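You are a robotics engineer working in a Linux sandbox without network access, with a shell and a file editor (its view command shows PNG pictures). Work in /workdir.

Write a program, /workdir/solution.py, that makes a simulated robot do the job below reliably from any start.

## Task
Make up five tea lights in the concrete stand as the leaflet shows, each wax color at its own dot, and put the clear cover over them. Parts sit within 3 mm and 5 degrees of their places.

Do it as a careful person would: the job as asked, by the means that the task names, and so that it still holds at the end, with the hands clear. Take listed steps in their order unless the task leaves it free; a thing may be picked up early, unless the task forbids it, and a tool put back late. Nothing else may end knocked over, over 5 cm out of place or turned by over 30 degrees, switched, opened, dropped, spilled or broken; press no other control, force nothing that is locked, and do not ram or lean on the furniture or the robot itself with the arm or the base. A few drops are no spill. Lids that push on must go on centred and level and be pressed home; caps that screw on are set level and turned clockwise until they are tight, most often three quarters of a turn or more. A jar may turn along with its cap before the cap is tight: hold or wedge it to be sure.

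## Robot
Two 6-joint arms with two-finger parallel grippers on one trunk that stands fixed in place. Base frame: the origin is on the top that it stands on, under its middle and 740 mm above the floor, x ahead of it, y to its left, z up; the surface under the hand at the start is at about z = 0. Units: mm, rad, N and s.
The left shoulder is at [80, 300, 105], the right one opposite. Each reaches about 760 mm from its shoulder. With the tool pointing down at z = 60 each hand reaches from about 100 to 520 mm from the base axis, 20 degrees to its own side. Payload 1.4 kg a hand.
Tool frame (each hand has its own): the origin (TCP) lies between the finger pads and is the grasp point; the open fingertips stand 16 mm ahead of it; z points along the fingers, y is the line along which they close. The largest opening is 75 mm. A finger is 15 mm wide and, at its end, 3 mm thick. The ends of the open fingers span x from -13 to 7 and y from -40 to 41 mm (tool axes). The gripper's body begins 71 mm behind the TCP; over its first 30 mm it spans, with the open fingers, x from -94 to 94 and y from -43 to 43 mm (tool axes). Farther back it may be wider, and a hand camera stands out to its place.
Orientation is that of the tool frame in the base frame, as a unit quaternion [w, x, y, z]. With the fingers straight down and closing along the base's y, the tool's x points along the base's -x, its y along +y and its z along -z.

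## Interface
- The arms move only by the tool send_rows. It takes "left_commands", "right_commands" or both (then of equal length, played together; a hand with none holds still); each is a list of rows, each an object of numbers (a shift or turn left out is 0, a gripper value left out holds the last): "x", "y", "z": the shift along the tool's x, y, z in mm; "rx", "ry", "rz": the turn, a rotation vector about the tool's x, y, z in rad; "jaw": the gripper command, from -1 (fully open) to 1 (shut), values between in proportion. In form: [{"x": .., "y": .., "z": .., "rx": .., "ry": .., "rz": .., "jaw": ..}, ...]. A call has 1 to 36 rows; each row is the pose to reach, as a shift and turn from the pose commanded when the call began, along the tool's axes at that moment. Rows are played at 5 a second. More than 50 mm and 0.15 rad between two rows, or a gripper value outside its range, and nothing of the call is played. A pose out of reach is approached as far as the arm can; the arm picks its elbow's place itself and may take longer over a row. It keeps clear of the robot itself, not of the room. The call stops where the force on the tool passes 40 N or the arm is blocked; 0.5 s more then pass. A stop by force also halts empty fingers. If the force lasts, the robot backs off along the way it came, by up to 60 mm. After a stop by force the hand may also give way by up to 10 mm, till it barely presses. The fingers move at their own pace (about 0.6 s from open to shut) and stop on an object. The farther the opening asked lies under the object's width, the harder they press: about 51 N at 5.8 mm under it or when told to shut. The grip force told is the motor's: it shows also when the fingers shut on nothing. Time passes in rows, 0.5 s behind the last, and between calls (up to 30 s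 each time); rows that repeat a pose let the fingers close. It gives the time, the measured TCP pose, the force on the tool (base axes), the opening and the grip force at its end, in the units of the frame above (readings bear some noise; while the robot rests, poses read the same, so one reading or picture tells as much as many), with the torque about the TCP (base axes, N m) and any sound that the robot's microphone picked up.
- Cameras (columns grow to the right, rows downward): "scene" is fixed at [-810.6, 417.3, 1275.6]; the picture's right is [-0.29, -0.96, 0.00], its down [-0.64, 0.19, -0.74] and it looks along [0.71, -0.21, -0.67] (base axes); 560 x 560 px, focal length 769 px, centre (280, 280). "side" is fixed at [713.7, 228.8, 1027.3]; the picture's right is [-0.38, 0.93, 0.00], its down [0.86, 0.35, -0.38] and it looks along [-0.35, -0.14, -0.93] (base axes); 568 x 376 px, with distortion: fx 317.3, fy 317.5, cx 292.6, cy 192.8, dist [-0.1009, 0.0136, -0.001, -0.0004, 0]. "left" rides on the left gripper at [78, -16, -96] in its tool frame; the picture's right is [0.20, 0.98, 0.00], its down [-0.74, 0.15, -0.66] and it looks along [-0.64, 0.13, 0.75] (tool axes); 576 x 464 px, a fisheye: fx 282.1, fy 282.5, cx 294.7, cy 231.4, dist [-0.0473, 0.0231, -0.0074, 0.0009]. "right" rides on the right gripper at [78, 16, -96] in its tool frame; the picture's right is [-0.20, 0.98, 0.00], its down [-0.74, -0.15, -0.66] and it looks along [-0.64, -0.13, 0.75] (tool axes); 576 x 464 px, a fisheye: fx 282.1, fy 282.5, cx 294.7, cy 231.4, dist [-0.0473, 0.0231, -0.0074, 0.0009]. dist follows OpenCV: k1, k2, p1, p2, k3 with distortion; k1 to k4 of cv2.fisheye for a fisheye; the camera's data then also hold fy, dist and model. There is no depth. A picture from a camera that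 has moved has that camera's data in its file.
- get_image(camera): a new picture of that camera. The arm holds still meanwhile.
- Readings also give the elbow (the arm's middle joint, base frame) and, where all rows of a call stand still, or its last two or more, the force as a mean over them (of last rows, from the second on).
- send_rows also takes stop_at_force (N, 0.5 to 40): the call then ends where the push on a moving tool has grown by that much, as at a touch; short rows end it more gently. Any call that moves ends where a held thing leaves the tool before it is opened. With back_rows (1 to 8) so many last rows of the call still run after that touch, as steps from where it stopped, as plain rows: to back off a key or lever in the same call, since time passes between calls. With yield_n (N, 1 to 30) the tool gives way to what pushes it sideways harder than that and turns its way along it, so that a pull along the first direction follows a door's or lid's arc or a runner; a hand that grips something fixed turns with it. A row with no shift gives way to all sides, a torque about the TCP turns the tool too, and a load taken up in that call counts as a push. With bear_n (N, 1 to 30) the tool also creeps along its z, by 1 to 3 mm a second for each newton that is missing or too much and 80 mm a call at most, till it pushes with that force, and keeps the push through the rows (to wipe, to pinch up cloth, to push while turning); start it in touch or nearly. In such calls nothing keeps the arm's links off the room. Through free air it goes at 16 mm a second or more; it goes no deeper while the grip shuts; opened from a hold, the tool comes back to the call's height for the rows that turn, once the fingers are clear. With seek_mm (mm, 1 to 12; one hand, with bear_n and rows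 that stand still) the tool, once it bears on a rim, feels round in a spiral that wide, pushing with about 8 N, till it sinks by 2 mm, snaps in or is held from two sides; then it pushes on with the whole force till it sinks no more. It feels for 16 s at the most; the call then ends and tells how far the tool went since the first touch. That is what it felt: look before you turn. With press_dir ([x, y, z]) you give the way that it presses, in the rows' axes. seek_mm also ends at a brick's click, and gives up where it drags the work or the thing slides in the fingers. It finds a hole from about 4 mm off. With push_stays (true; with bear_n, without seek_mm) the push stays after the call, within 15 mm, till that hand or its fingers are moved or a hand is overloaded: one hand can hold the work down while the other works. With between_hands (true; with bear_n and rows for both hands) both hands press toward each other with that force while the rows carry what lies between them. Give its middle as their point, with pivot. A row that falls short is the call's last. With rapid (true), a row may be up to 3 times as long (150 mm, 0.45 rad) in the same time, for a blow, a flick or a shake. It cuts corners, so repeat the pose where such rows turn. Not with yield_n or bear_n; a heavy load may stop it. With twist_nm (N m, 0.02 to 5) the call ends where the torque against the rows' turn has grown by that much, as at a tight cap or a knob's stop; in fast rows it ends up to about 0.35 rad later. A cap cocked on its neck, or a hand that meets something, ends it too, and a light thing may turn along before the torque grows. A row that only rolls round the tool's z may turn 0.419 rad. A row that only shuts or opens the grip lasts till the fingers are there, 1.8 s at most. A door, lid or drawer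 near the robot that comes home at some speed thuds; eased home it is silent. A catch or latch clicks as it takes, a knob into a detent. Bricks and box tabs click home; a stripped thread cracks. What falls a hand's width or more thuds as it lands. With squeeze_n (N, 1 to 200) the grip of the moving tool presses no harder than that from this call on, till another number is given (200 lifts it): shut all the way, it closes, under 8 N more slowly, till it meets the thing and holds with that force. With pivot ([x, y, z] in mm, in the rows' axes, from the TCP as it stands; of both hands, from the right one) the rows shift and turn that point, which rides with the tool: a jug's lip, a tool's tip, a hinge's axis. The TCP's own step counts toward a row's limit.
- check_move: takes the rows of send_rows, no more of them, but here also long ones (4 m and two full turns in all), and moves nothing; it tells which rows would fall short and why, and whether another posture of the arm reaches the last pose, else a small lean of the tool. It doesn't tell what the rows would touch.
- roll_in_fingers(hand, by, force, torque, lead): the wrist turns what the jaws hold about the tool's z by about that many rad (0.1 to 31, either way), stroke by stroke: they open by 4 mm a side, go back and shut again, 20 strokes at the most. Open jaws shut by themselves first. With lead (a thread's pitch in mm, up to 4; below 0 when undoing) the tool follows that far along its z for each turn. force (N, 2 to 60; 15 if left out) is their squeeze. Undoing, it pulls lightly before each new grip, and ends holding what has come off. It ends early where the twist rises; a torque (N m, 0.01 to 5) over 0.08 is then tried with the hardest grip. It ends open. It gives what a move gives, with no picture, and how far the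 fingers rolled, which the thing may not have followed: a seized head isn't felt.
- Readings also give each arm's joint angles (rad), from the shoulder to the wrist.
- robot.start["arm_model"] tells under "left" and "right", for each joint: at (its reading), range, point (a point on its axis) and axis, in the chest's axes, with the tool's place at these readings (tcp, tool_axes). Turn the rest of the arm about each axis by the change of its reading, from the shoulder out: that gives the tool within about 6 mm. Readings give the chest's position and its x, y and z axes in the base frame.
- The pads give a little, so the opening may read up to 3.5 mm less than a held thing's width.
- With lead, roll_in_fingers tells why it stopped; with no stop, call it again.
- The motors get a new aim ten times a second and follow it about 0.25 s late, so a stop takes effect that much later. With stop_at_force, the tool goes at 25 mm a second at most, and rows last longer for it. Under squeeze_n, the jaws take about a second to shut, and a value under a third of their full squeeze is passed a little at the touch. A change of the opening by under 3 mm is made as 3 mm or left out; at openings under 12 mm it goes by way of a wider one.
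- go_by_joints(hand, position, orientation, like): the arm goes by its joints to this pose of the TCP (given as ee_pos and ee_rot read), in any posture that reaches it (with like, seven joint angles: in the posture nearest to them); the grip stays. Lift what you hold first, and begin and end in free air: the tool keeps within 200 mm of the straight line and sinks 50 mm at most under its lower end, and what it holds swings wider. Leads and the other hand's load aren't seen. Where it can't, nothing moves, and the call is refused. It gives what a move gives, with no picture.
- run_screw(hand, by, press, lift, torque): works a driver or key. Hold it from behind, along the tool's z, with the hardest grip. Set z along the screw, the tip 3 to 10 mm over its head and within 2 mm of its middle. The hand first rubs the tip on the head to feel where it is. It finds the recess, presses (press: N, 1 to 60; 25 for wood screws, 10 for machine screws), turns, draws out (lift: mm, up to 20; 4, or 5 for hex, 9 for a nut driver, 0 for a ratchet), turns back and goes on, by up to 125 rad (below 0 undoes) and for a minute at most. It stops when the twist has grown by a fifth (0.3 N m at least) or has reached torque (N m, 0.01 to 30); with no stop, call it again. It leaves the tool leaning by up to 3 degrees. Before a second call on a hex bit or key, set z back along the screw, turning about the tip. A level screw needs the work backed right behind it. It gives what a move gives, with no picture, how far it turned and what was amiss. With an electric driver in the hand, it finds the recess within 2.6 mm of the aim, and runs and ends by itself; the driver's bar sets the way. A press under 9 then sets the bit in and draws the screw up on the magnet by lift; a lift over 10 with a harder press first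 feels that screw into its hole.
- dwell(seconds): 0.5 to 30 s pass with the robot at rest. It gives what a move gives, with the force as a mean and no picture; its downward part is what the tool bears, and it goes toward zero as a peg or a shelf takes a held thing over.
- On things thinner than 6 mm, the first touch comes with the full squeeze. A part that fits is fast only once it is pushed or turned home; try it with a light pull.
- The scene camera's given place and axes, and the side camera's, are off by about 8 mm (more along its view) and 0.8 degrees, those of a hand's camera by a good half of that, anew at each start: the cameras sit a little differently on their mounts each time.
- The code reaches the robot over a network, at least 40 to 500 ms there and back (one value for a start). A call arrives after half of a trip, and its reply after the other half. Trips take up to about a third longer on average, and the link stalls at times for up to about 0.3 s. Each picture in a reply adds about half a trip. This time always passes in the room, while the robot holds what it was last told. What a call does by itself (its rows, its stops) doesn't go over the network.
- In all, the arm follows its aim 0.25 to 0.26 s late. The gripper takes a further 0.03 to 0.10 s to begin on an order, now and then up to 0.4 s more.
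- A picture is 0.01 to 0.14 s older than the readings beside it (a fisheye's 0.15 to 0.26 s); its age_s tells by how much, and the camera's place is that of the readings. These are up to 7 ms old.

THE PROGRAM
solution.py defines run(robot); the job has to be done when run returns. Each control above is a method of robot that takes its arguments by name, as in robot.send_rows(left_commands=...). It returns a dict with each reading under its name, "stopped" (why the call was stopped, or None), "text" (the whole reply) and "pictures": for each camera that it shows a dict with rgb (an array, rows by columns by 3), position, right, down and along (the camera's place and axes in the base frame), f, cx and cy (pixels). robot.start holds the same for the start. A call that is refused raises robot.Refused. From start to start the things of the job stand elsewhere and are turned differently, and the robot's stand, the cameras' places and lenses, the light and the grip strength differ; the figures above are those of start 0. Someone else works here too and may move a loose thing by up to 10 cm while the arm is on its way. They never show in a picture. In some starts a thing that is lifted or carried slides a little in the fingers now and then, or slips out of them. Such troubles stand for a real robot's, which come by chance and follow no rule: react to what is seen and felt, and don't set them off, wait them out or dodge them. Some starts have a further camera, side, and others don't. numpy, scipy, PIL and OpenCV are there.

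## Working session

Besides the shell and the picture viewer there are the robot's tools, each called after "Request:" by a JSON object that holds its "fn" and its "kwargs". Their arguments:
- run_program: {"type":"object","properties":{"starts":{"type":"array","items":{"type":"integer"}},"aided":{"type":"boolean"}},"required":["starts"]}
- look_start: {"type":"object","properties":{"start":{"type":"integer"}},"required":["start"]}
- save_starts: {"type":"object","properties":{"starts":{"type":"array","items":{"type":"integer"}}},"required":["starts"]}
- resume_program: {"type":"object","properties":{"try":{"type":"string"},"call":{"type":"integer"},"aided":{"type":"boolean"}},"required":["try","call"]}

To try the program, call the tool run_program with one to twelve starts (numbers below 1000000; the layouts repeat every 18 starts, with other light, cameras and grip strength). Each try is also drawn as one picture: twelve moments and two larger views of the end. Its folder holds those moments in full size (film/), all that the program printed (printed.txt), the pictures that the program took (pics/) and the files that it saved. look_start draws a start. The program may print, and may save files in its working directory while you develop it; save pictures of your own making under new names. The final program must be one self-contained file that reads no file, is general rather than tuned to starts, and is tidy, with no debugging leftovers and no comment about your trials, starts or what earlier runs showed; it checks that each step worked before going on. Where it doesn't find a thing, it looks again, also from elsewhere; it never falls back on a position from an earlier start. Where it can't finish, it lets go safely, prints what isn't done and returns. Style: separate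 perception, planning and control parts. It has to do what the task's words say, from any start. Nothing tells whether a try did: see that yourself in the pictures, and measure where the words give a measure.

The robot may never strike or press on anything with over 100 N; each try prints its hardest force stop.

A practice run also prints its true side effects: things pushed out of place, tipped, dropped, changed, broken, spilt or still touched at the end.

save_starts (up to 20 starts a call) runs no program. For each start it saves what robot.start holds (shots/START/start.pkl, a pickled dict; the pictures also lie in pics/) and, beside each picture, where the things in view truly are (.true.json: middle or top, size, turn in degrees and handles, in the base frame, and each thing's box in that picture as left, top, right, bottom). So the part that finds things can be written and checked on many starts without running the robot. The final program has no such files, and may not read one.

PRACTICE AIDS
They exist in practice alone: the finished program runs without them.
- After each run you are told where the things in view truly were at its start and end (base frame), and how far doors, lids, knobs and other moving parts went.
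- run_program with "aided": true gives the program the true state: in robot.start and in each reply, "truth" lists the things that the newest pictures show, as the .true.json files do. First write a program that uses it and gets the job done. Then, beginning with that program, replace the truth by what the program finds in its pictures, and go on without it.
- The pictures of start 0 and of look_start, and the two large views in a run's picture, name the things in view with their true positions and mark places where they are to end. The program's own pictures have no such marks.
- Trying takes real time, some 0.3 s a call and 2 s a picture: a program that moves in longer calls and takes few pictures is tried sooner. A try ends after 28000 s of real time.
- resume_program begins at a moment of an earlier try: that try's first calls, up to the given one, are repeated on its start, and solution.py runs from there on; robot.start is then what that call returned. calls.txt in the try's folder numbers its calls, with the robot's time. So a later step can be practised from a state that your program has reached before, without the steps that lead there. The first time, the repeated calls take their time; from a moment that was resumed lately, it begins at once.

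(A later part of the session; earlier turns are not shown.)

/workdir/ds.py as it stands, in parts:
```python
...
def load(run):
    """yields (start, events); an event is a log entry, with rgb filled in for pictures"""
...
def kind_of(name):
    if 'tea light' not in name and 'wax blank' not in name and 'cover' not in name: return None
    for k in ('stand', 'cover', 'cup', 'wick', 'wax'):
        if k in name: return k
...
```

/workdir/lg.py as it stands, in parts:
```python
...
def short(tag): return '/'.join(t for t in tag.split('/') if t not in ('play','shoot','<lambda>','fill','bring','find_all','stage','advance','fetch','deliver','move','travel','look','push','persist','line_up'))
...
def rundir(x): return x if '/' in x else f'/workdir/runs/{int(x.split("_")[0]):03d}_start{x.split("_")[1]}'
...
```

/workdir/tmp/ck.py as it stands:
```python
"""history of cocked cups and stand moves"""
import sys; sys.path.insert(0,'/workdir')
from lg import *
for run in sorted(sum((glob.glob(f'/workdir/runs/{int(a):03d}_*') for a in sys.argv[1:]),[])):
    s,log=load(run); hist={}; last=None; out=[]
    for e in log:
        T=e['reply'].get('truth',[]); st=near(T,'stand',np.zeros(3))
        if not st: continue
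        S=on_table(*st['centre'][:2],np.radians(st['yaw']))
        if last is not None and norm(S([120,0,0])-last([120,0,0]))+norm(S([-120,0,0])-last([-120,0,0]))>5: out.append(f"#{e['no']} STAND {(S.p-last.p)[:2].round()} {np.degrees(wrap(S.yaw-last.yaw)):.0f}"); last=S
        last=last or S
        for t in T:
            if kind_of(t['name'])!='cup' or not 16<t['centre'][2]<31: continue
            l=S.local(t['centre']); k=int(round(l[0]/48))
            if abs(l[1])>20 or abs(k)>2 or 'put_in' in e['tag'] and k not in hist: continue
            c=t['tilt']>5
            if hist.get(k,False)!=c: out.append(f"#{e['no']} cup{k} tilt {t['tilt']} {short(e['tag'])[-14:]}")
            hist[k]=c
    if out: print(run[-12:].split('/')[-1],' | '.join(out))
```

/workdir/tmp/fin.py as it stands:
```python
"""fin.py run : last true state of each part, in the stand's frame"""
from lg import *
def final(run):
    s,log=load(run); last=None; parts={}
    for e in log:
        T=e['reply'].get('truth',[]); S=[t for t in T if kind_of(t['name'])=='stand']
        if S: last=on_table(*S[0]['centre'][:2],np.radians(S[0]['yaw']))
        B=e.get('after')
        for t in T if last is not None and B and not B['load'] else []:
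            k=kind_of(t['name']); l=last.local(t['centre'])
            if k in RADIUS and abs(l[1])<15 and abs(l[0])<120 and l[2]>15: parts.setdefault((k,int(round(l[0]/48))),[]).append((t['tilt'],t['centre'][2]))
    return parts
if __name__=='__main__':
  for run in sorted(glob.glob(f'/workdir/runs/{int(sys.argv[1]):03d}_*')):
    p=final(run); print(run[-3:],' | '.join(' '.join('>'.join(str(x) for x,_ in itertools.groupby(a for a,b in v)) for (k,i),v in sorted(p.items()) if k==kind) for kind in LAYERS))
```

Request:
{"fn": "run_program", "kwargs": {"starts": [108,109,110,111,112,113,114,115,116,119,120,125], "aided": true}}

```text
start 108: the program ran to its end; ended at 1342 s after 590 calls; force stops 0; side effects: none; picture: runs/023_start108/film.png
truly, at the start (base frame, mm): concrete tea light stand middle [416.0, -29.0, 9.0], turned -176.0 degrees; tea light cup middle [484.0, 194.0, 11.0], turned 19.0 degrees; tea light cup middle [533.0, 105.0, 11.0], turned 51.0 degrees; tea light cup middle [781.0, -65.0, 11.0], turned 97.0 degrees; tea light cup middle [633.0, 84.0, 11.0], turned 179.0 degrees; tea light cup middle [679.0, -112.0, 11.0], turned 9.0 degrees; tea light wick middle [657.0, -168.0, 16.0], turned 82.0 degrees; tea light wick middle [561.0, 50.0, 16.0], turned -109.0 degrees; tea light wick middle [446.0, -216.0, 16.0], turned 177.0 degrees; tea light wick middle [297.0, 192.0, 16.0], turned -134.0 degrees; tea light wick middle [252.0, 81.0, 16.0], turned 179.0 degrees; pink wax blank middle [393.0, 169.0, 10.0], turned 161.0 degrees; yellow wax blank middle [18.0, -115.0, 10.0], turned -44.0 degrees; green wax blank middle [349.0, 57.0, 10.0], turned -177.0 degrees; blue wax blank middle [437.0, 92.0, 10.0], turned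 167.0 degrees; purple wax blank middle [183.0, 36.0, 10.0], turned 155.0 degrees
truly, at the end (base frame, mm): concrete tea light stand middle [416.0, -30.0, 9.0], turned -176.0 degrees; tea light cup middle [368.0, -33.0, 21.0], turned 33.0 degrees; tea light cup middle [320.0, -37.0, 21.0], turned 164.0 degrees; tea light cup middle [512.0, -23.0, 21.0], turned -69.0 degrees; tea light cup middle [416.0, -29.0, 21.0], turned 39.0 degrees; tea light cup middle [464.0, -26.0, 21.0], turned -96.0 degrees; tea light wick middle [512.0, -22.0, 28.0], turned 111.0 degrees; tea light wick middle [368.0, -33.0, 28.0], turned -135.0 degrees; tea light wick middle [464.0, -27.0, 28.0], turned -35.0 degrees; tea light wick middle [416.0, -29.0, 28.0], turned -62.0 degrees; pink wax blank middle [512.0, -23.0, 23.0], turned 149.0 degrees; yellow wax blank middle [464.0, -26.0, 23.0], turned -164.0 degrees; green wax blank middle [416.0, -29.0, 23.0], turned 14.0 degrees; blue wax blank middle [368.0, -33.0, 23.0], turned -2.0 degrees; purple wax blank middle [319.0, -37.0, 23.0], turned -133.0 degrees; clear dust cover middle [416.0, -30.0, 29.0], turned -176.0 degrees
#122 Setback: the cup has slid in the fingers.
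#374 swinging
#381 Setback: the wick has slid in the fingers.
#389 Setback: the wick has slid in the fingers.
#395 Setback: the wick has slid in the fingers.
#589 felt 51.4
#590 [590 calls 1387s cpu 88s 623MB vm]

start 109: the program ran to its end; ended at 1084 s after 496 calls; force stops 0; side effects: none; picture: runs/023_start109/film.png
truly, at the start (base frame, mm): concrete tea light stand middle [311.0, -53.0, 9.0], turned 180.0 degrees; tea light cup middle [647.0, -128.0, 11.0], turned 113.0 degrees; tea light cup middle [639.0, 158.0, 11.0], turned 10.0 degrees; tea light cup middle [752.0, -117.0, 11.0], turned 171.0 degrees; tea light cup middle [513.0, -6.0, 11.0], turned 101.0 degrees; tea light cup middle [417.0, 51.0, 11.0], turned -103.0 degrees; tea light wick middle [565.0, 48.0, 16.0], turned 77.0 degrees; tea light wick middle [325.0, 225.0, 16.0], turned 53.0 degrees; tea light wick middle [616.0, 34.0, 16.0], turned -117.0 degrees; tea light wick middle [222.0, 107.0, 16.0], turned -125.0 degrees; tea light wick middle [268.0, -216.0, 16.0], turned 169.0 degrees; pink wax blank middle [232.0, 194.0, 10.0], turned -55.0 degrees; yellow wax blank middle [230.0, 55.0, 10.0], turned -147.0 degrees; green wax blank middle [135.0, -105.0, 10.0], turned -70.0 degrees; blue wax blank middle [329.0, 127.0, 10.0], turned 133.0 degrees; purple wax blank middle [105.0, 61.0, 10.0], turned -63.0 degrees
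truly, at the end (base frame, mm): concrete tea light stand middle [311.0, -53.0, 9.0], turned 179.0 degrees; tea light cup middle [311.0, -53.0, 21.0], turned 175.0 degrees; tea light cup middle [358.0, -54.0, 21.0], turned -48.0 degrees; tea light cup middle [407.0, -54.0, 21.0], turned -129.0 degrees; tea light cup middle [263.0, -53.0, 21.0], turned -72.0 degrees; tea light cup middle [214.0, -52.0, 21.0], turned 147.0 degrees; tea light wick middle [310.0, -53.0, 28.0], turned 53.0 degrees; tea light wick middle [358.0, -54.0, 28.0], turned 126.0 degrees; tea light wick middle [406.0, -54.0, 28.0], turned 61.0 degrees; tea light wick middle [263.0, -52.0, 28.0], turned 150.0 degrees; tea light wick middle [214.0, -52.0, 28.0], turned -94.0 degrees; pink wax blank middle [407.0, -54.0, 23.0], turned -55.0 degrees; yellow wax blank middle [359.0, -54.0, 23.0], turned 117.0 degrees; green wax blank middle [311.0, -53.0, 23.0], turned 122.0 degrees; blue wax blank middle [263.0, -52.0, 23.0], turned 36.0 degrees; purple wax blank middle [214.0, -51.0, 23.0], turned -123.0 degrees
#50 Setback: the cup isn't seen where it was.
#495 felt 51.0
#496 [496 calls 1149s cpu 78s 313MB vm]

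start 110: the program ran to its end; ended at 850 s after 415 calls; force stops 0; side effects: none; picture: runs/023_start110/film.png
truly, at the start (base frame, mm): concrete tea light stand middle [389.0, 176.0, 9.0], turned -136.0 degrees; tea light cup middle [640.0, 392.0, 11.0], turned -82.0 degrees; tea light cup middle [339.0, 343.0, 11.0], turned 24.0 degrees; tea light cup middle [686.0, 288.0, 11.0], turned -132.0 degrees; tea light cup middle [416.0, 311.0, 11.0], turned -20.0 degrees; tea light cup middle [440.0, 501.0, 11.0], turned -42.0 degrees; tea light wick middle [336.0, 274.0, 16.0], turned 134.0 degrees; tea light wick middle [605.0, 196.0, 16.0], turned 3.0 degrees; tea light wick middle [281.0, 172.0, 16.0], turned 179.0 degrees; tea light wick middle [252.0, 298.0, 16.0], turned 3.0 degrees; tea light wick middle [184.0, 9.0, 16.0], turned -173.0 degrees; pink wax blank middle [217.0, 245.0, 10.0], turned 141.0 degrees; yellow wax blank middle [198.0, 86.0, 10.0], turned -162.0 degrees; green wax blank middle [295.0, -76.0, 10.0], turned 136.0 degrees; blue wax blank middle [250.0, -31.0, 10.0], turned 153.0 degrees; purple wax blank middle [168.0, -116.0, 10.0], turned 40.0 degrees
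truly, at the end (base frame, mm): concrete tea light stand middle [389.0, 176.0, 9.0], turned -136.0 degrees; tea light cup middle [458.0, 243.0, 21.0], turned -101.0 degrees; tea light cup middle [354.0, 142.0, 21.0], turned -39.0 degrees; tea light cup middle [389.0, 176.0, 21.0], turned -169.0 degrees; tea light cup middle [320.0, 109.0, 21.0], turned -95.0 degrees; tea light cup middle [424.0, 209.0, 21.0], turned -168.0 degrees; tea light wick middle [320.0, 110.0, 28.0], turned 119.0 degrees; pink wax blank middle [458.0, 243.0, 23.0], turned -111.0 degrees; yellow wax blank middle [424.0, 209.0, 23.0], turned -114.0 degrees; green wax blank middle [389.0, 176.0, 23.0], turned 28.0 degrees; blue wax blank middle [354.0, 143.0, 23.0], turned 117.0 degrees; purple wax blank middle [320.0, 110.0, 23.0], turned 112.0 degrees; clear dust cover middle [389.0, 175.0, 29.0], turned -136.0 degrees; leaflet middle [539.0, -67.0, 133.0], turned -139.0 degrees
#115 Setback: the cup has slid in the fingers.
#414 felt 51.3
#415 [415 calls 964s cpu 61s 314MB vm]

start 111: the program ran to its end; ended at 839 s after 400 calls; force stops 0; side effects: none; picture: runs/023_start111/film.png
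truly, at the start (base frame, mm): concrete tea light stand middle [303.0, 215.0, 9.0], turned -87.0 degrees; tea light cup middle [176.0, 373.0, 11.0], turned 171.0 degrees; tea light cup middle [249.0, 660.0, 11.0], turned 48.0 degrees; tea light cup middle [432.0, 590.0, 11.0], turned 119.0 degrees; tea light cup middle [200.0, 79.0, 11.0], turned 174.0 degrees; tea light cup middle [322.0, 436.0, 11.0], turned -116.0 degrees; tea light wick middle [145.0, 92.0, 16.0], turned -35.0 degrees; tea light wick middle [403.0, 164.0, 16.0], turned 4.0 degrees; tea light wick middle [367.0, 30.0, 16.0], turned 141.0 degrees; tea light wick middle [214.0, 32.0, 16.0], turned 56.0 degrees; tea light wick middle [178.0, 305.0, 16.0], turned 143.0 degrees; pink wax blank middle [514.0, -8.0, 10.0], turned -80.0 degrees; yellow wax blank middle [462.0, -215.0, 10.0], turned -107.0 degrees; green wax blank middle [271.0, 39.0, 10.0], turned -77.0 degrees; blue wax blank middle [162.0, -23.0, 10.0], turned -72.0 degrees; purple wax blank middle [522.0, 214.0, 10.0], turned -91.0 degrees
truly, at the end (base frame, mm): concrete tea light stand middle [302.0, 215.0, 9.0], turned -87.0 degrees; tea light cup middle [305.0, 168.0, 21.0], turned 72.0 degrees; tea light cup middle [297.0, 312.0, 21.0], turned -45.0 degrees; tea light cup middle [300.0, 263.0, 21.0], turned -34.0 degrees; tea light cup middle [308.0, 119.0, 21.0], turned -179.0 degrees; tea light cup middle [303.0, 215.0, 21.0], turned -157.0 degrees; tea light wick middle [297.0, 312.0, 28.0], turned 117.0 degrees; pink wax blank middle [297.0, 312.0, 23.0], turned 3.0 degrees; yellow wax blank middle [300.0, 263.0, 23.0], turned 41.0 degrees; green wax blank middle [303.0, 215.0, 23.0], turned -65.0 degrees; blue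 wax blank middle [305.0, 168.0, 23.0], turned -52.0 degrees; purple wax blank middle [308.0, 119.0, 23.0], turned -19.0 degrees; clear dust cover middle [303.0, 215.0, 29.0], turned 93.0 degrees
#399 felt 50.0
#400 [400 calls 924s cpu 61s 265MB vm]

start 112: the program ran to its end; ended at 965 s after 488 calls; force stops 0; side effects: none; picture: runs/023_start112/film.png
truly, at the start (base frame, mm): concrete tea light stand middle [399.0, 169.0, 9.0], turned -136.0 degrees; tea light cup middle [298.0, 224.0, 11.0], turned 110.0 degrees; tea light cup middle [558.0, 317.0, 11.0], turned -143.0 degrees; tea light cup middle [648.0, 525.0, 11.0], turned 84.0 degrees; tea light cup middle [754.0, 239.0, 11.0], turned -99.0 degrees; tea light cup middle [660.0, 225.0, 11.0], turned 66.0 degrees; tea light wick middle [246.0, 161.0, 16.0], turned -52.0 degrees; tea light wick middle [620.0, 268.0, 16.0], turned -74.0 degrees; tea light wick middle [248.0, -120.0, 16.0], turned 127.0 degrees; tea light wick middle [254.0, 292.0, 16.0], turned -17.0 degrees; tea light wick middle [212.0, -69.0, 16.0], turned 165.0 degrees; pink wax blank middle [478.0, 36.0, 10.0], turned 5.0 degrees; yellow wax blank middle [258.0, -181.0, 10.0], turned -56.0 degrees; green wax blank middle [175.0, 70.0, 10.0], turned 122.0 degrees; blue wax blank middle [367.0, 324.0, 10.0], turned 65.0 degrees; purple wax blank middle [261.0, -31.0, 10.0], turned -19.0 degrees
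truly, at the end (base frame, mm): concrete tea light stand middle [399.0, 168.0, 9.0], turned -136.0 degrees; tea light cup middle [330.0, 102.0, 21.0], turned 58.0 degrees; tea light cup middle [364.0, 135.0, 21.0], turned 60.0 degrees; tea light cup middle [468.0, 235.0, 21.0], turned 54.0 degrees; tea light cup middle [433.0, 202.0, 21.0], turned 135.0 degrees; tea light cup middle [399.0, 168.0, 21.0], turned 67.0 degrees; tea light wick middle [330.0, 102.0, 28.0], turned -100.0 degrees; pink wax blank middle [468.0, 235.0, 23.0], turned -115.0 degrees; yellow wax blank middle [432.0, 201.0, 23.0], turned -20.0 degrees; green wax blank middle [399.0, 168.0, 23.0], turned -106.0 degrees; blue wax blank middle [364.0, 135.0, 23.0], turned -44.0 degrees; purple wax blank middle [330.0, 101.0, 23.0], turned -55.0 degrees; clear dust cover middle [399.0, 168.0, 29.0], turned -136.0 degrees
#86 Setback: the cup has slid in the fingers.
#214 Setback: the cup has slid in the fingers.
#224 Setback: the cup has slid in the fingers.
#487 felt 50.6
#488 [488 calls 1070s cpu 75s 704MB vm]

start 113: the program ran to its end; ended at 868 s after 439 calls; force stops 0; side effects: none; picture: runs/023_start113/film.png
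truly, at the start (base frame, mm): concrete tea light stand middle [316.0, 163.0, 9.0], turned 48.0 degrees; tea light cup middle [640.0, 247.0, 11.0], turned 89.0 degrees; tea light cup middle [350.0, 343.0, 11.0], turned -108.0 degrees; tea light cup middle [401.0, 389.0, 11.0], turned 49.0 degrees; tea light cup middle [491.0, 445.0, 11.0], turned 166.0 degrees; tea light cup middle [552.0, 297.0, 11.0], turned 179.0 degrees; tea light wick middle [458.0, 100.0, 16.0], turned 99.0 degrees; tea light wick middle [295.0, 252.0, 16.0], turned -40.0 degrees; tea light wick middle [38.0, 137.0, 16.0], turned -12.0 degrees; tea light wick middle [111.0, -17.0, 16.0], turned 39.0 degrees; tea light wick middle [167.0, 3.0, 16.0], turned 154.0 degrees; pink wax blank middle [228.0, 256.0, 10.0], turned 148.0 degrees; yellow wax blank middle [126.0, 126.0, 10.0], turned 127.0 degrees; green wax blank middle [243.0, -91.0, 10.0], turned -142.0 degrees; blue wax blank middle [209.0, -33.0, 10.0], turned -95.0 degrees; purple wax blank middle [151.0, 50.0, 10.0], turned -53.0 degrees
truly, at the end (base frame, mm): concrete tea light stand middle [316.0, 163.0, 9.0], turned 48.0 degrees; tea light cup middle [381.0, 233.0, 21.0], turned 59.0 degrees; tea light cup middle [251.0, 92.0, 21.0], turned -170.0 degrees; tea light cup middle [283.0, 128.0, 21.0], turned -13.0 degrees; tea light cup middle [348.0, 199.0, 21.0], turned 65.0 degrees; tea light cup middle [316.0, 163.0, 21.0], turned 53.0 degrees; tea light wick middle [283.0, 128.0, 28.0], turned 172.0 degrees; tea light wick middle [251.0, 93.0, 28.0], turned -90.0 degrees; pink wax blank middle [251.0, 93.0, 23.0], turned 76.0 degrees; yellow wax blank middle [284.0, 128.0, 23.0], turned 115.0 degrees; green wax blank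 middle [316.0, 163.0, 23.0], turned 86.0 degrees; blue wax blank middle [348.0, 199.0, 23.0], turned -59.0 degrees; purple wax blank middle [380.0, 234.0, 23.0], turned 102.0 degrees; clear dust cover middle [316.0, 162.0, 29.0], turned -132.0 degrees; leaflet middle [516.0, -21.0, 133.0], turned -135.0 degrees
#156 The cup doesn't seem to sit well in its place.
#438 felt 50.4
#439 [439 calls 962s cpu 62s 239MB vm]

start 114: the program ran to its end; ended at 1062 s after 500 calls; force stops 0; side effects: none; picture: runs/023_start114/film.png
truly, at the start (base frame, mm): concrete tea light stand middle [410.0, -30.0, 9.0], turned 173.0 degrees; tea light cup middle [741.0, -58.0, 11.0], turned -179.0 degrees; tea light cup middle [633.0, 130.0, 11.0], turned 65.0 degrees; tea light cup middle [690.0, -187.0, 11.0], turned -142.0 degrees; tea light cup middle [476.0, 129.0, 11.0], turned -100.0 degrees; tea light cup middle [554.0, 120.0, 11.0], turned 160.0 degrees; tea light wick middle [380.0, 154.0, 16.0], turned -35.0 degrees; tea light wick middle [524.0, -113.0, 16.0], turned -154.0 degrees; tea light wick middle [261.0, -177.0, 16.0], turned -126.0 degrees; tea light wick middle [167.0, -46.0, 16.0], turned 47.0 degrees; tea light wick middle [271.0, -132.0, 16.0], turned 95.0 degrees; pink wax blank middle [239.0, -7.0, 10.0], turned -64.0 degrees; yellow wax blank middle [200.0, -147.0, 10.0], turned 173.0 degrees; green wax blank middle [112.0, -68.0, 10.0], turned -132.0 degrees; blue wax blank middle [299.0, 111.0, 10.0], turned -158.0 degrees; purple wax blank middle [372.0, 75.0, 10.0], turned -33.0 degrees
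truly, at the end (base frame, mm): concrete tea light stand middle [410.0, -30.0, 9.0], turned 173.0 degrees; tea light cup middle [362.0, -24.0, 21.0], turned -86.0 degrees; tea light cup middle [315.0, -19.0, 21.0], turned -66.0 degrees; tea light cup middle [457.0, -36.0, 21.0], turned 73.0 degrees; tea light cup middle [505.0, -41.0, 21.0], turned -108.0 degrees; tea light cup middle [410.0, -30.0, 21.0], turned 107.0 degrees; tea light wick middle [410.0, -30.0, 28.0], turned 60.0 degrees; tea light wick middle [505.0, -41.0, 28.0], turned -129.0 degrees; tea light wick middle [362.0, -24.0, 28.0], turned -30.0 degrees; tea light wick middle [315.0, -19.0, 28.0], turned 94.0 degrees; tea light wick middle [458.0, -36.0, 28.0], turned -25.0 degrees; pink wax blank middle [505.0, -41.0, 23.0], turned -76.0 degrees; yellow wax blank middle [457.0, -35.0, 23.0], turned 41.0 degrees; green wax blank middle [410.0, -30.0, 23.0], turned 96.0 degrees; blue wax blank middle [362.0, -24.0, 23.0], turned 106.0 degrees; purple wax blank middle [315.0, -19.0, 23.0], turned -141.0 degrees
#93 Setback: the cup isn't seen where it was.
#499 felt 50.7
#500 [500 calls 1121s cpu 80s 623MB vm]

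start 115: the program ran to its end; ended at 3230 s after 1309 calls; force stops 0; side effects: none; picture: runs/023_start115/film.png
truly, at the start (base frame, mm): concrete tea light stand middle [399.0, 181.0, 9.0], turned -138.0 degrees; tea light cup middle [452.0, 4.0, 11.0], turned -24.0 degrees; tea light cup middle [313.0, 377.0, 11.0], turned 85.0 degrees; tea light cup middle [752.0, 222.0, 11.0], turned 68.0 degrees; tea light cup middle [403.0, 302.0, 11.0], turned 87.0 degrees; tea light cup middle [552.0, 386.0, 11.0], turned -103.0 degrees; tea light wick middle [251.0, 270.0, 16.0], turned 157.0 degrees; tea light wick middle [224.0, 81.0, 16.0], turned 144.0 degrees; tea light wick middle [532.0, 106.0, 16.0], turned -134.0 degrees; tea light wick middle [335.0, -49.0, 16.0], turned 101.0 degrees; tea light wick middle [337.0, 277.0, 16.0], turned -173.0 degrees; pink wax blank middle [320.0, -101.0, 10.0], turned 53.0 degrees; yellow wax blank middle [229.0, -212.0, 10.0], turned 98.0 degrees; green wax blank middle [234.0, -30.0, 10.0], turned 109.0 degrees; blue wax blank middle [120.0, 154.0, 10.0], turned 25.0 degrees; purple wax blank middle [167.0, 46.0, 10.0], turned 17.0 degrees
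truly, at the end (base frame, mm): concrete tea light stand middle [365.0, 214.0, 9.0], turned -152.0 degrees; tea light cup middle [323.0, 191.0, 21.0], turned -133.0 degrees; tea light cup middle [365.0, 214.0, 21.0], turned 30.0 degrees; tea light cup middle [450.0, 259.0, 21.0], turned 60.0 degrees; tea light cup middle [280.0, 169.0, 21.0], turned 1.0 degrees; tea light cup middle [407.0, 236.0, 21.0], turned 62.0 degrees; tea light wick middle [407.0, 236.0, 28.0], turned 155.0 degrees; tea light wick middle [280.0, 169.0, 28.0], turned 98.0 degrees; pink wax blank middle [450.0, 260.0, 23.0], turned -66.0 degrees; yellow wax blank middle [407.0, 237.0, 23.0], turned -81.0 degrees; green wax blank middle [365.0, 214.0, 23.0], turned -119.0 degrees; blue wax blank middle [322.0, 191.0, 33.0], turned 160.0 degrees; purple wax blank middle [279.0, 169.0, 23.0], turned -7.0 degrees; clear dust cover middle [369.0, 150.0, 21.0], turned -152.0 degrees; leaflet middle [593.0, -71.0, 133.0], turned -137.0 degrees
#202 Setback: the stand isn't seen where it was.
#326 The wax doesn't seem to sit well in its place.
#430 The wax doesn't seem to sit well in its place.
#440 Setback: the wax isn't in the fingers.
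#676 Setback: the next wax or its place isn't found.
#699 swinging
#735 Setback: the next wax or its place isn't found.
#757 swinging
#793 Setback: the next wax or its place isn't found.
#850 Setback: the next wax or its place isn't found.
#907 Setback: the next wax or its place isn't found.
#964 Setback: the next wax or its place isn't found.
#1022 Setback: the next wax or its place isn't found.
#1079 Setback: the next wax or its place isn't found.
#1136 Setback: the next wax or its place isn't found.
#1193 Setback: the next wax or its place isn't found.
#1250 Setback: the next wax or its place isn't found.
#1307 Setback: the next wax or its place isn't found.
#1309 Not done: 1 x wax isn't in place.
#1309 Not done: 1 x cover isn't in place.
#1309 [1309 calls 2810s cpu 306s 700MB vm]

start 116: the program ran to its end; ended at 1077 s after 494 calls; force stops 0; side effects: none; picture: runs/023_start116/film.png
truly, at the start (base frame, mm): concrete tea light stand middle [333.0, -30.0, 9.0], turned -178.0 degrees; tea light cup middle [324.0, 89.0, 11.0], turned 18.0 degrees; tea light cup middle [556.0, -21.0, 11.0], turned 158.0 degrees; tea light cup middle [723.0, 102.0, 11.0], turned 151.0 degrees; tea light cup middle [557.0, 49.0, 11.0], turned 167.0 degrees; tea light cup middle [621.0, 28.0, 11.0], turned -91.0 degrees; tea light wick middle [273.0, 47.0, 16.0], turned 123.0 degrees; tea light wick middle [486.0, 63.0, 16.0], turned 37.0 degrees; tea light wick middle [266.0, -210.0, 16.0], turned -82.0 degrees; tea light wick middle [122.0, 41.0, 16.0], turned 142.0 degrees; tea light wick middle [459.0, -86.0, 16.0], turned 99.0 degrees; pink wax blank middle [29.0, -84.0, 10.0], turned 50.0 degrees; yellow wax blank middle [196.0, 195.0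, 10.0], turned -112.0 degrees; green wax blank middle [98.0, -137.0, 10.0], turned 7.0 degrees; blue wax blank middle [111.0, -76.0, 10.0], turned -52.0 degrees; purple wax blank middle [178.0, 92.0, 10.0], turned -6.0 degrees
truly, at the end (base frame, mm): concrete tea light stand middle [262.0, -45.0, 9.0], turned -177.0 degrees; tea light cup middle [166.0, -50.0, 21.0], turned -40.0 degrees; tea light cup middle [213.0, -47.0, 21.0], turned -158.0 degrees; tea light cup middle [357.0, -39.0, 21.0], turned -60.0 degrees; tea light cup middle [261.0, -45.0, 21.0], turned 147.0 degrees; tea light cup middle [310.0, -42.0, 21.0], turned -142.0 degrees; tea light wick middle [166.0, -50.0, 28.0], turned 51.0 degrees; tea light wick middle [262.0, -45.0, 28.0], turned -56.0 degrees; tea light wick middle [214.0, -47.0, 28.0], turned 144.0 degrees; pink wax blank middle [357.0, -39.0, 23.0], turned -134.0 degrees; yellow wax blank middle [310.0, -41.0, 23.0], turned -28.0 degrees; green wax blank middle [261.0, -45.0, 23.0], turned -89.0 degrees; blue wax blank middle [212.0, -47.0, 23.0], turned -53.0 degrees; purple wax blank middle [166.0, -50.0, 23.0], turned 6.0 degrees; clear dust cover middle [262.0, -44.0, 29.0], turned -177.0 degrees; leaflet middle [330.0, -377.0, 133.0], turned 180.0 degrees
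#23 swinging
#64 Setback: the cup has slid in the fingers.
#138 swinging
#165 Setback: the cup has slid in the fingers.
#202 swinging
#493 felt 50.3
#494 [494 calls 1136s cpu 72s 366MB vm]

start 119: the program ran to its end; ended at 1025 s after 510 calls; force stops 0; side effects: none; picture: runs/023_start119/film.png
truly, at the start (base frame, mm): concrete tea light stand middle [397.0, -58.0, 9.0], turned -179.0 degrees; tea light cup middle [338.0, 21.0, 11.0], turned 87.0 degrees; tea light cup middle [447.0, 76.0, 11.0], turned -70.0 degrees; tea light cup middle [759.0, 96.0, 11.0], turned -120.0 degrees; tea light cup middle [766.0, -20.0, 11.0], turned -137.0 degrees; tea light cup middle [613.0, -63.0, 11.0], turned 24.0 degrees; tea light wick middle [693.0, -103.0, 16.0], turned 142.0 degrees; tea light wick middle [271.0, 57.0, 16.0], turned -169.0 degrees; tea light wick middle [675.0, 51.0, 16.0], turned 22.0 degrees; pink wax blank middle [182.0, -7.0, 10.0], turned 27.0 degrees; yellow wax blank middle [265.0, 188.0, 10.0], turned -31.0 degrees; green wax blank middle [158.0, -72.0, 10.0], turned -18.0 degrees; blue wax blank middle [594.0, 56.0, 10.0], turned 98.0 degrees; purple wax blank middle [76.0, -70.0, 10.0], turned 62.0 degrees; clear dust cover middle [400.0, -145.0, 21.0], turned 178.0 degrees; leaflet middle [427.0, -351.0, 133.0], turned 178.0 degrees
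truly, at the end (base frame, mm): concrete tea light stand middle [396.0, -58.0, 9.0], turned -179.0 degrees; tea light cup middle [300.0, -60.0, 21.0], turned -162.0 degrees; tea light cup middle [348.0, -59.0, 21.0], turned -72.0 degrees; tea light cup middle [493.0, -56.0, 21.0], turned 170.0 degrees; tea light cup middle [445.0, -57.0, 21.0], turned -96.0 degrees; tea light cup middle [396.0, -58.0, 21.0], turned -12.0 degrees; tea light wick middle [493.0, -56.0, 28.0], turned 110.0 degrees; tea light wick middle [301.0, -60.0, 28.0], turned -37.0 degrees; tea light wick middle [397.0, -57.0, 28.0], turned 134.0 degrees; tea light wick middle [348.0, -59.0, 28.0], turned 55.0 degrees; pink wax blank middle [492.0, -56.0, 23.0], turned 27.0 degrees; yellow wax blank middle [444.0, -57.0, 23.0], turned 65.0 degrees; green wax blank middle [397.0, -58.0, 23.0], turned -125.0 degrees; blue wax blank middle [348.0, -58.0, 23.0], turned 74.0 degrees; purple wax blank middle [301.0, -61.0, 23.0], turned 170.0 degrees; clear dust cover middle [396.0, -58.0, 29.0], turned -179.0 degrees
#61 Setback: the cup has slid in the fingers.
#509 felt 50.7
#510 [510 calls 1118s cpu 80s 704MB vm]

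start 120: the program ran to its end; ended at 947 s after 465 calls; force stops 0; side effects: none; picture: runs/023_start120/film.png
truly, at the start (base frame, mm): concrete tea light stand middle [347.0, 231.0, 9.0], turned -123.0 degrees; tea light cup middle [397.0, 137.0, 11.0], turned -40.0 degrees; tea light cup middle [496.0, 520.0, 11.0], turned -84.0 degrees; tea light cup middle [236.0, 308.0, 11.0], turned -10.0 degrees; tea light cup middle [273.0, 376.0, 11.0], turned 175.0 degrees; tea light cup middle [385.0, 501.0, 11.0], turned 85.0 degrees; tea light wick middle [616.0, 317.0, 16.0], turned 106.0 degrees; tea light wick middle [521.0, 311.0, 16.0], turned -12.0 degrees; tea light wick middle [186.0, 128.0, 16.0], turned 104.0 degrees; tea light wick middle [327.0, 88.0, 16.0], turned -91.0 degrees; tea light wick middle [89.0, 175.0, 16.0], turned 155.0 degrees; pink wax blank middle [229.0, 91.0, 10.0], turned 100.0 degrees; yellow wax blank middle [301.0, -41.0, 10.0], turned 15.0 degrees; green wax blank middle [184.0, 221.0, 10.0], turned -121.0 degrees; blue wax blank middle [136.0, 258.0, 10.0], turned -131.0 degrees; purple wax blank middle [195.0, -41.0, 10.0], turned -30.0 degrees
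truly, at the end (base frame, mm): concrete tea light stand middle [347.0, 231.0, 9.0], turned -123.0 degrees; tea light cup middle [294.0, 151.0, 21.0], turned -54.0 degrees; tea light cup middle [400.0, 311.0, 21.0], turned 117.0 degrees; tea light cup middle [321.0, 191.0, 21.0], turned -56.0 degrees; tea light cup middle [347.0, 231.0, 21.0], turned 134.0 degrees; tea light cup middle [373.0, 271.0, 21.0], turned 50.0 degrees; tea light wick middle [321.0, 191.0, 28.0], turned -132.0 degrees; tea light wick middle [294.0, 151.0, 28.0], turned -102.0 degrees; pink wax blank middle [399.0, 312.0, 23.0], turned -122.0 degrees; yellow wax blank middle [373.0, 271.0, 23.0], turned 123.0 degrees; green wax blank middle [348.0, 231.0, 23.0], turned 167.0 degrees; blue wax blank middle [321.0, 191.0, 23.0], turned 140.0 degrees; purple wax blank middle [293.0, 152.0, 23.0], turned -66.0 degrees; clear dust cover middle [347.0, 230.0, 29.0], turned 57.0 degrees; leaflet middle [561.0, -29.0, 133.0], turned -136.0 degrees
#134 Setback: the cup has slid in the fingers.
#317 Setback: the wax isn't seen where it was.
#332 Setback: the wax isn't seen where it was.
#406 swinging
#411 Setback: the wax has slid in the fingers.
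#464 felt 50.0
#465 [465 calls 1021s cpu 66s 454MB vm]

start 125: the program ran to its end; ended at 1065 s after 489 calls; force stops 0; side effects: none; picture: runs/023_start125/film.png
truly, at the start (base frame, mm): concrete tea light stand middle [367.0, 229.0, 9.0], turned -143.0 degrees; tea light cup middle [351.0, 375.0, 11.0], turned -55.0 degrees; tea light cup middle [507.0, 495.0, 11.0], turned -55.0 degrees; tea light cup middle [678.0, 225.0, 11.0], turned 153.0 degrees; tea light cup middle [665.0, 517.0, 11.0], turned -26.0 degrees; tea light cup middle [652.0, 422.0, 11.0], turned 5.0 degrees; tea light wick middle [170.0, 78.0, 16.0], turned -146.0 degrees; tea light wick middle [545.0, 358.0, 16.0], turned -28.0 degrees; tea light wick middle [215.0, 220.0, 16.0], turned 167.0 degrees; tea light wick middle [13.0, 153.0, 16.0], turned -139.0 degrees; tea light wick middle [44.0, -62.0, 16.0], turned 168.0 degrees; pink wax blank middle [159.0, 14.0, 10.0], turned 87.0 degrees; yellow wax blank middle [336.0, 58.0, 10.0], turned 120.0 degrees; green wax blank middle [174.0, 149.0, 10.0], turned -177.0 degrees; blue wax blank middle [204.0, 286.0, 10.0], turned -31.0 degrees; purple wax blank middle [220.0, -41.0, 10.0], turned 26.0 degrees
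truly, at the end (base frame, mm): concrete tea light stand middle [367.0, 229.0, 9.0], turned -143.0 degrees; tea light cup middle [290.0, 172.0, 21.0], turned -126.0 degrees; tea light cup middle [328.0, 200.0, 21.0], turned 134.0 degrees; tea light cup middle [367.0, 229.0, 21.0], turned 104.0 degrees; tea light cup middle [444.0, 287.0, 21.0], turned -85.0 degrees; tea light cup middle [405.0, 258.0, 21.0], turned -51.0 degrees; tea light wick middle [367.0, 230.0, 28.0], turned -110.0 degrees; tea light wick middle [328.0, 200.0, 28.0], turned 32.0 degrees; tea light wick middle [290.0, 172.0, 28.0], turned 119.0 degrees; tea light wick middle [445.0, 287.0, 28.0], turned 145.0 degrees; pink wax blank middle [445.0, 287.0, 23.0], turned -57.0 degrees; yellow wax blank middle [405.0, 258.0, 23.0], turned -109.0 degrees; green wax blank middle [367.0, 229.0, 23.0], turned -33.0 degrees; blue wax blank middle [329.0, 200.0, 23.0], turned -151.0 degrees; purple wax blank middle [290.0, 171.0, 23.0], turned -82.0 degrees; clear dust cover middle [367.0, 228.0, 29.0], turned -143.0 degrees
#72 swinging
#182 swinging
#488 felt 50.0
#489 [489 calls 1146s cpu 74s 541MB vm]
```

```bash
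cd /workdir
python3 tmp/ck.py 23; PYTHONPATH=$PYTHONPATH:/workdir python3 tmp/fin.py 23; cat lg.py | head -70; cat tmp/q7.py
```

```text
023_start108 #237 cup-1 tilt 14 e/release/grip | #351 cup-1 tilt 0 put_in/glide
023_start111 #325 cup-2 tilt 11 put_in/glide | #327 cup-2 tilt 0 e/release/grip
023_start113 #148 cup2 tilt 12 e/release/grip | #159 cup2 tilt 0 approach/glide | #163 cup2 tilt 10 /close_on/grip | #192 cup2 tilt 1 put_in/glide
023_start115 #199 STAND [-34.  33.] -14 | #217 cup1 tilt 7 put_in/glide | #231 cup1 tilt 0 e/release/grip
023_start116 #141 STAND [-71. -15.] 1
108 0 14>0 0 0 0 | 0 0 0 0 0 | 0 0 0 0 0
109 0 0 0 0 0 | 0 0 0 0 0 | 0 0 0 0 0
110 0 0 0 0 0 | 0 0 0 0 0 | 0 0 0 0 0
111 0 0 0 0 0 | 0 0 0 0 0 | 0 0 0 0 0
112 0 0 0 0 0 | 0 0 0 0 0 | 0 0 0 0 0
113 0 0 0 0 12>13>0 | 0 0 0 0 0 | 0 0 0 0 0
114 0 0 0 0 0 | 0 0 0 0 0 | 0 0 0 0 0
115 0 0 0 0>2>0 0 | 0 0 0 101>100>101>95>96>98>97>98 0 | 0 0 0 19>18>20>18 0
116 0 0 0 0 0 | 0 0 0 0 0 | 0 0 0 0 0
119 0 0 0 0 0 | 0 0 0 0 0 | 0 0 0 0 0
120 0 0 0 0 0 | 5>0 0 0 0 0 | 0 0 0 0 0
125 0 0 0 0 0 | 0 0 0 0 0 | 0 0 0 0 0
"""lg.py run [first last] : prints the log of a dev run ; lg.py run -p no... : pictures with beliefs"""
from ds import *
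from s9_job import *
def P(t): return Pose(*t)
def short(tag): return '/'.join(t for t in tag.split('/') if t not in ('play','shoot','<lambda>','fill','bring','find_all','stage','advance','fetch','deliver','move','travel','look','push','persist','line_up'))
def near(T,kind,p,col=None):
    c=[t for t in T if kind_of(t['name'])==kind]
    return min(c,key=lambda t:norm(np.array(t['centre'][:2])-p[:2])) if c else None
def show(run,a=0,b=10**9,only=None):
    s,log=load(run)
    for e in log[max(a-1,0):b]:
        r=e['reply']; B=e.get('after')
        if only and only not in e['tag']: continue
        if e['name']=='send_rows':
            h='left' if 'left_commands' in e['args'] else 'right'; rows=e['args'][h+'_commands']; T=P(B['tool'][h])
            print(e['no'],h[0],short(e['tag']),len(rows),np.array([rows[-1][k] for k in 'xyz']).round(1),'tcp',T.p.round(1),f"p{np.degrees(np.arccos(-T.R[2,2])):.0f} op {r[h+'_opening']} g {r[h+'_gripper_force']}",'F',r[h+'_wrist_force'],r['stopped'] or '')
        else: print(e['no'],'   PIC' if e['name']=='get_image' else e['name'],short(e['tag']))
def prior(log,no):
    return next(e['after'] for e in log[no-2::-1] if 'after' in e)
def view_of(log,no,after=True):
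    e=log[no-1]; (h,p),=e['reply']['pictures'].items(); B=e['after'] if after else prior(log,no)
    v=View(rgb(p),Camera(p).at(P(B['cam'][h]))); v.hide_gripper(P(B['tool'][h]),B['opening'][h]); return h,v,B
def pic(log,no,sc=1.,box=None,marks=True):
    h,v,B=view_of(log,no); im=cv2.resize(v.raw[...,::-1],None,fx=sc,fy=sc,interpolation=cv2.INTER_CUBIC); eye=v.camera.pose.p
    items=[(k,on_table(*x),(0,0,255) if m else (0,255,0)) for k,c,x,hi,m in B['things']]
    items+=[(k,P(T),(0,0,255) if m else (255,255,0)) for k,T,x,hi,m in B.get('seated',[]) if k!='wick']
    if B['load']: items.append((B['load'][0],v.camera.pose@P(B['load'][1]),(0,255,255)))
    for k,T,col in items if marks else []:
        o=stand_outline(T.local(eye),B['filled']) if k=='stand' else lines(np.roll(rectangle(OUTLINE,42),1,0),rectangle(OUTLINE,42),0,4.) if k=='cover' else part_outline(k,T.local(eye))
        pts=T(o.points); pts=pts[v.camera.pose.local(pts)[:,2]>0]
        for q in v.camera.project(pts): cv2.circle(im,tuple(np.round((q+.5)*sc-.5).astype(int)),0 if sc<2 else 1,col,-1)
    if box: im=im[int(box[1]*sc):int(box[3]*sc),int(box[0]*sc):int(box[2]*sc)].copy()
    cv2.putText(im,f"{no} {short(log[no-1]['tag'])}",(3,14),0,.45,(0,255,255)); return im
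def sheet(ims,cols,out='/workdir/tmp/m.png'):
    ims=list(ims)
    while len(ims)%cols: ims.append(ims[0]*0)
    cv2.imwrite(out,np.vstack([np.hstack(ims[i:i+cols]) for i in range(0,len(ims),cols)]))
def rundir(x): return x if '/' in x else f'/workdir/runs/{int(x.split("_")[0]):03d}_start{x.split("_")[1]}'
if __name__=='__main__':
    a=sys.argv[1:]; run=rundir(a[0])
    if len(a)>1 and a[1] in('-p','-z','-Z'):
        s,log=load(run); z=a[1]; nos=[int(n) for n in a[2:]]
        sheet([pic(log,n,*{'-p':(1.,None),'-z':(1.6,(120,70,480,330)),'-Z':(3.,(210,130,390,290))}[z]) for n in nos],min(3,len(nos)))
    elif len(a)>1 and not a[1].isdigit(): show(run,only=a[1])
    else: show(run,*map(int,a[1:]))
def moves(run):
    """true moves of things between the pictures that show them"""
    s,log=load(run); known=[]
    for no,r in [(0,s)]+[(e['no'],e['reply']) for e in log]:
        for t in r.get('truth',[]):
            k=kind_of(t['name']); c=np.array(t['centre'])
            if not k: continue
            if not any(n==t['name'] and norm(c-p)<2.5 for n,p in known):
                known.append((t['name'],c))
                if c[2]<HEIGHT[k]/2+1.5 and no: yield no,t
import sys; sys.path.insert(0,'/workdir')
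from lg import *
s,log=load(rundir(sys.argv[1])); a,b=map(int,sys.argv[2:4]); at=np.array([*map(float,sys.argv[4:6]),0])
for e in log[a-1:b]:
    B=e['after']
    if e['name']!='get_image': continue
    T=e['reply']['truth']; st=near(T,'stand',at); c=near(T,'cup',at); w=near(T,sys.argv[6] if len(sys.argv)>6 else 'wick',at)
    S=[x for x in B['things'] if x[0]=='stand'][0]; C=min((P(x[1]).p for x in B['seated'] if x[0]=='cup'),key=lambda p:norm((p-at)[:2]))
    h,=e['reply']['pictures']
    print(e['no'],h[0],short(e['tag'])[-12:],'stand',S[2][:2].round(1),round(np.degrees(S[2][2]),1),st and (st['centre'][:2],st['yaw']),'cup',C[:2].round(1),c and (c['centre'],c['tilt']),'load',B['load'] and (P(B['cam'][h])@P(B['load'][1])).p.round(1),w and (w['centre'],w['tilt']))
```

```bash
cd /workdir && python3 tmp/q7.py 23_115 190 232 322 191 wick | cut -c1-260; python3 lg.py 23_115 196 232 | cut -c1-170
```

```text
190 l proach/sight stand [401.7 182.3] 41.9 ([399.0, 181.0], -138.0) cup [365.7 150.6] ([363.0, 149.0, 21.0], 0) load None ([328.0, 118.0, 28.0], 0)
192 l proach/sight stand [401.6 182.3] 41.9 ([399.0, 181.0], -138.0) cup [365.7 150.6] ([363.0, 149.0, 21.0], 0) load None ([328.0, 118.0, 28.0], 0)
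194 l proach/sight stand [401.6 182.3] 41.9 ([399.0, 181.0], -138.0) cup [365.7 150.6] ([363.0, 149.0, 21.0], 0) load None ([328.0, 118.0, 28.0], 0)
196 l pick/sight stand [401.6 182.3] 41.9 ([399.0, 181.0], -138.0) cup [365.7 150.6] ([363.0, 149.0, 21.0], 0) load [535.1 107.   -0. ] ([328.0, 118.0, 28.0], 0)
198 l pick/take_up stand [401.6 182.3] 41.9 ([399.0, 181.0], -138.0) cup [365.7 150.6] ([363.0, 149.0, 21.0], 0) load [536.7 107.2  55.4] ([328.0, 118.0, 28.0], 0)
200 l put_in/sight stand [401.6 182.3] 41.9 ([365.0, 214.0], -152.0) cup [365.7 150.6] ([322.0, 192.0, 21.0], 0) load [377.1 142.3  52.4] ([280.0, 169.0, 28.0], 0)
201 l put_in/sight stand [401.6 182.3] 41.9 ([365.0, 214.0], -152.0) cup [365.7 150.6] ([322.0, 192.0, 21.0], 0) load [377.  142.3  52.4] ([280.0, 169.0, 28.0], 0)
206 l find/survey stand [401.6 182.3] 41.9 ([365.0, 214.0], -152.0) cup [365.7 150.6] ([322.0, 192.0, 21.0], 0) load [332.5 102.5  88.4] ([280.0, 169.0, 28.0], 0)
209 r find/survey stand [401.6 182.3] 41.9 ([365.0, 214.0], -152.0) cup [365.7 150.6] ([322.0, 192.0, 21.0], 0) load [413.9  84.1 109.2] ([280.0, 169.0, 28.0], 0)
211 r find/survey stand [401.6 182.3] 41.9 ([365.0, 214.0], -152.0) cup [365.7 150.6] ([322.0, 192.0, 21.0], 0) load [321.4 151.7 106.8] ([280.0, 169.0, 28.0], 0)
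213 r find/survey stand [367.6 216.5] 27.9 ([365.0, 214.0], -152.0) cup [325.  194.5] ([322.0, 192.0, 21.0], 0) load [328.3 151.9 103. ] ([280.0, 169.0, 28.0], 0)
216 l put_in/sight stand [367.6 215.8] 27.9 ([365.0, 214.0], -152.0) cup [325.  193.8] ([322.0, 192.0, 21.0], 0) load [326.2 195.2  49. ] ([330.0, 191.0, 65.0], 38)
218 l put_in/sight stand [367.7 215.2] 27.8 ([365.0, 214.0], -152.0) cup [325.1 193.2] ([323.0, 191.0, 23.0], 7) load [324.4 193.   22.7] ([328.0, 189.0, 39.0], 38)
220 l put_in/sight stand [367.8 215. ] 27.8 ([365.0, 214.0], -152.0) cup [325.3 192.9] ([323.0, 191.0, 23.0], 7) load [325.3 193.2  24. ] ([329.0, 189.0, 40.0], 38)
222 l put_in/sight stand [367.7 214.9] 27.8 ([365.0, 214.0], -152.0) cup [325.3 192.8] ([326.0, 190.0, 27.0], 24) load [325.7 192.9  15.3] ([329.0, 189.0, 32.0], 39)
224 l put_in/sight stand [367.7 214.9] 27.8 ([365.0, 214.0], -152.0) cup [325.3 192.8] ([326.0, 190.0, 27.0], 24) load [325.7 192.9  15.2] ([329.0, 189.0, 32.0], 39)
226 l put_in/sight stand [367.7 214.9] 27.8 ([365.0, 214.0], -152.0) cup [325.3 192.7] ([326.0, 190.0, 27.0], 25) load [325.6 192.9  15. ] ([329.0, 189.0, 31.0], 39)
228 l put_in/sight stand [367.7 214.8] 27.8 ([365.0, 214.0], -152.0) cup [325.3 192.7] ([326.0, 190.0, 27.0], 25) load [325.6 192.8  14.8] ([329.0, 189.0, 31.0], 40)
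230 l put_in/sight stand [367.8 214.8] 27.8 ([365.0, 214.0], -152.0) cup [325.3 192.7] ([326.0, 190.0, 27.0], 25) load [325.5 192.8  14.8] ([329.0, 189.0, 31.0], 40)
196    PIC pick/sight
197 l pick/take_up/withdraw 10 [-13.3  -0.2 -49. ] tcp [532.3 109.1  92.3] p19 op 1.5 g 7.5 F [5.9, -2.6, -0.1] 
198    PIC pick/take_up
199 l put_in/go 19 [165.4 -36.7 -40.7] tcp [371.7 145.8  89. ] p21 op 1.5 g 8.0 F [2.5, -1.2, 0.6] 
200    PIC put_in/sight
201    PIC put_in/sight
202 l dropped_into/grip 2 [0. 0. 0.] tcp [370.7 145.   88.9] p21 op 1.5 g 7.7 F [2.2, -1.3, 0.2] 
203 l recover/grip 2 [0. 0. 0.] tcp [370.4 145.1  88.9] p21 op 1.1 g 7.4 F [1.0, -1.6, 1.1] 
204 r recover/grip 2 [0. 0. 0.] tcp [ 259.8 -319.7  170.2] p7 op 74.9 g 0.0 F [0.3, 0.6, 0.1] 
205 l find/survey/go 12 [ -9.9 -57.2 -41.2] tcp [335.2 100.5 125.5] p6 op 1.5 g 7.5 F [0.3, 0.4, 0.8] 
206    PIC find/survey
207 l find/survey/hand/park/go 23 [325.4 173.8 -69.6] tcp [186.4 456.6 169.8] p7 op 1.5 g 8.4 F [0.2, 0.0, 0.5] 
208 r find/survey/go 27 [-131.4  418.    36.2] tcp [406.4  85.3 143. ] p29 op 74.9 g 0.0 F [-1.1, -1.0, -0.9] 
209    PIC find/survey
210 r find/survey/go 11 [-48.8  97.7  -5.5] tcp [320.2 149.  141.4] p29 op 74.9 g 0.2 F [3.7, 5.2, 2.2] 
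211    PIC find/survey
212 r find/survey/go 11 [-1.4  0.4 -0.1] tcp [320.8 150.1 138.1] p29 op 74.9 g 0.1 F [5.7, 10.6, 4.5] 
213    PIC find/survey
214 r hand/park/go 26 [ 413.    43.9 -244.3] tcp [ 261.3 -321.1  170.6] p7 op 74.9 g 0.1 F [1.0, 1.0, 0.9] 
215 l put_in/go 19 [ 106.5 -265.3   78.2] tcp [321.7 196.2  86.3] p18 op 1.5 g 9.1 F [0.6, 0.0, 1.2] 
216    PIC put_in/sight
217 l put_in/glide 13 [ 5.9 -1.2 23.1] tcp [319.9 194.9  60.2] p18 op 1.5 g 8.5 F [0.0, 0.4, 0.0] 
218    PIC put_in/sight
219 l put_in/glide 13 [-0.5  0.2 -1.1] tcp [321.6 194.9  61.2] p18 op 1.5 g 8.5 F [1.0, -0.3, 0.6] 
220    PIC put_in/sight
221 l put_in/glide 13 [ 2.6 -0.  10.9] tcp [321.4 194.9  52.3] p18 op 1.5 g 8.6 F [0.2, -0.2, 2.2] 
222    PIC put_in/sight
223 l put_in/glide 13 [0.4 0.2 0.3] tcp [321.4 194.4  52.2] p18 op 1.5 g 8.4 F [2.9, -0.7, 1.6] 
224    PIC put_in/sight
225 l put_in/glide 13 [ 0.2 -0.3  0.8] tcp [321.5 194.7  52. ] p18 op 1.5 g 8.9 F [-0.4, 0.0, 2.7] 
226    PIC put_in/sight
227 l put_in/glide 13 [0.2 0.  0.6] tcp [321.3 194.5  51.9] p18 op 1.5 g 9.0 F [0.5, -0.1, 3.0] 
228    PIC put_in/sight
229 l put_in/glide 13 [ 0.2 -0.1  0.5] tcp [321.3 194.7  51.9] p18 op 1.5 g 8.4 F [-1.6, -0.3, 2.4] 
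230    PIC put_in/sight
231 l leave/release/grip 2 [0. 0. 0.] tcp [320.6 194.4  47.3] p18 op 12.5 g 0.0 F [0.7, -1.7, 0.9] 
232 l leave/withdraw 5 [ -1.1  -0.3 -18.1] tcp [316.7 195.7  62.9] p18 op 12.5 g 0.1 F [-0.3, 0.4, -1.0] 
```

```bash
cd /workdir && python3 - <<'E'
from lg import *
s,log=load(rundir('23_115'))
for e in log[193:245]:
    if e['name']!='get_image': continue
    T=e['reply']['truth']; w=[t for t in T if kind_of(t['name'])=='wick' and t['centre'][2]>17.5 and (t['centre'][2]>30 or t['tilt']>3)]
    print(e['no'],short(e['tag']),[(t['centre'],t['tilt']) for t in w])
E
python3 lg.py 23_115 -z 198 200 206 216 222 233
```

```text
194 pick/approach/sight []
196 pick/sight []
198 pick/take_up [([533.0, 106.0, 73.0], 1)]
200 put_in/sight [([379.0, 139.0, 70.0], 36)]
201 put_in/sight [([379.0, 139.0, 70.0], 37)]
206 find/survey [([338.0, 96.0, 104.0], 27)]
209 find/survey [([188.0, 460.0, 147.0], 26)]
211 find/survey [([188.0, 460.0, 147.0], 26)]
213 find/survey [([188.0, 460.0, 147.0], 26)]
216 put_in/sight [([330.0, 191.0, 65.0], 38)]
218 put_in/sight [([328.0, 189.0, 39.0], 38)]
220 put_in/sight [([329.0, 189.0, 40.0], 38)]
222 put_in/sight [([329.0, 189.0, 32.0], 39)]
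224 put_in/sight [([329.0, 189.0, 32.0], 39)]
226 put_in/sight [([329.0, 189.0, 31.0], 39)]
228 put_in/sight [([329.0, 189.0, 31.0], 40)]
230 put_in/sight [([329.0, 189.0, 31.0], 40)]
233 leave/sees_seated []
235 pick/approach/sight []
237 pick/approach/sight []
239 pick/approach/sight []
241 pick/sight []
243 pick/take_up [([251.0, 271.0, 67.0], 0)]
245 put_in/sight [([364.0, 216.0, 64.0], 0)]
```

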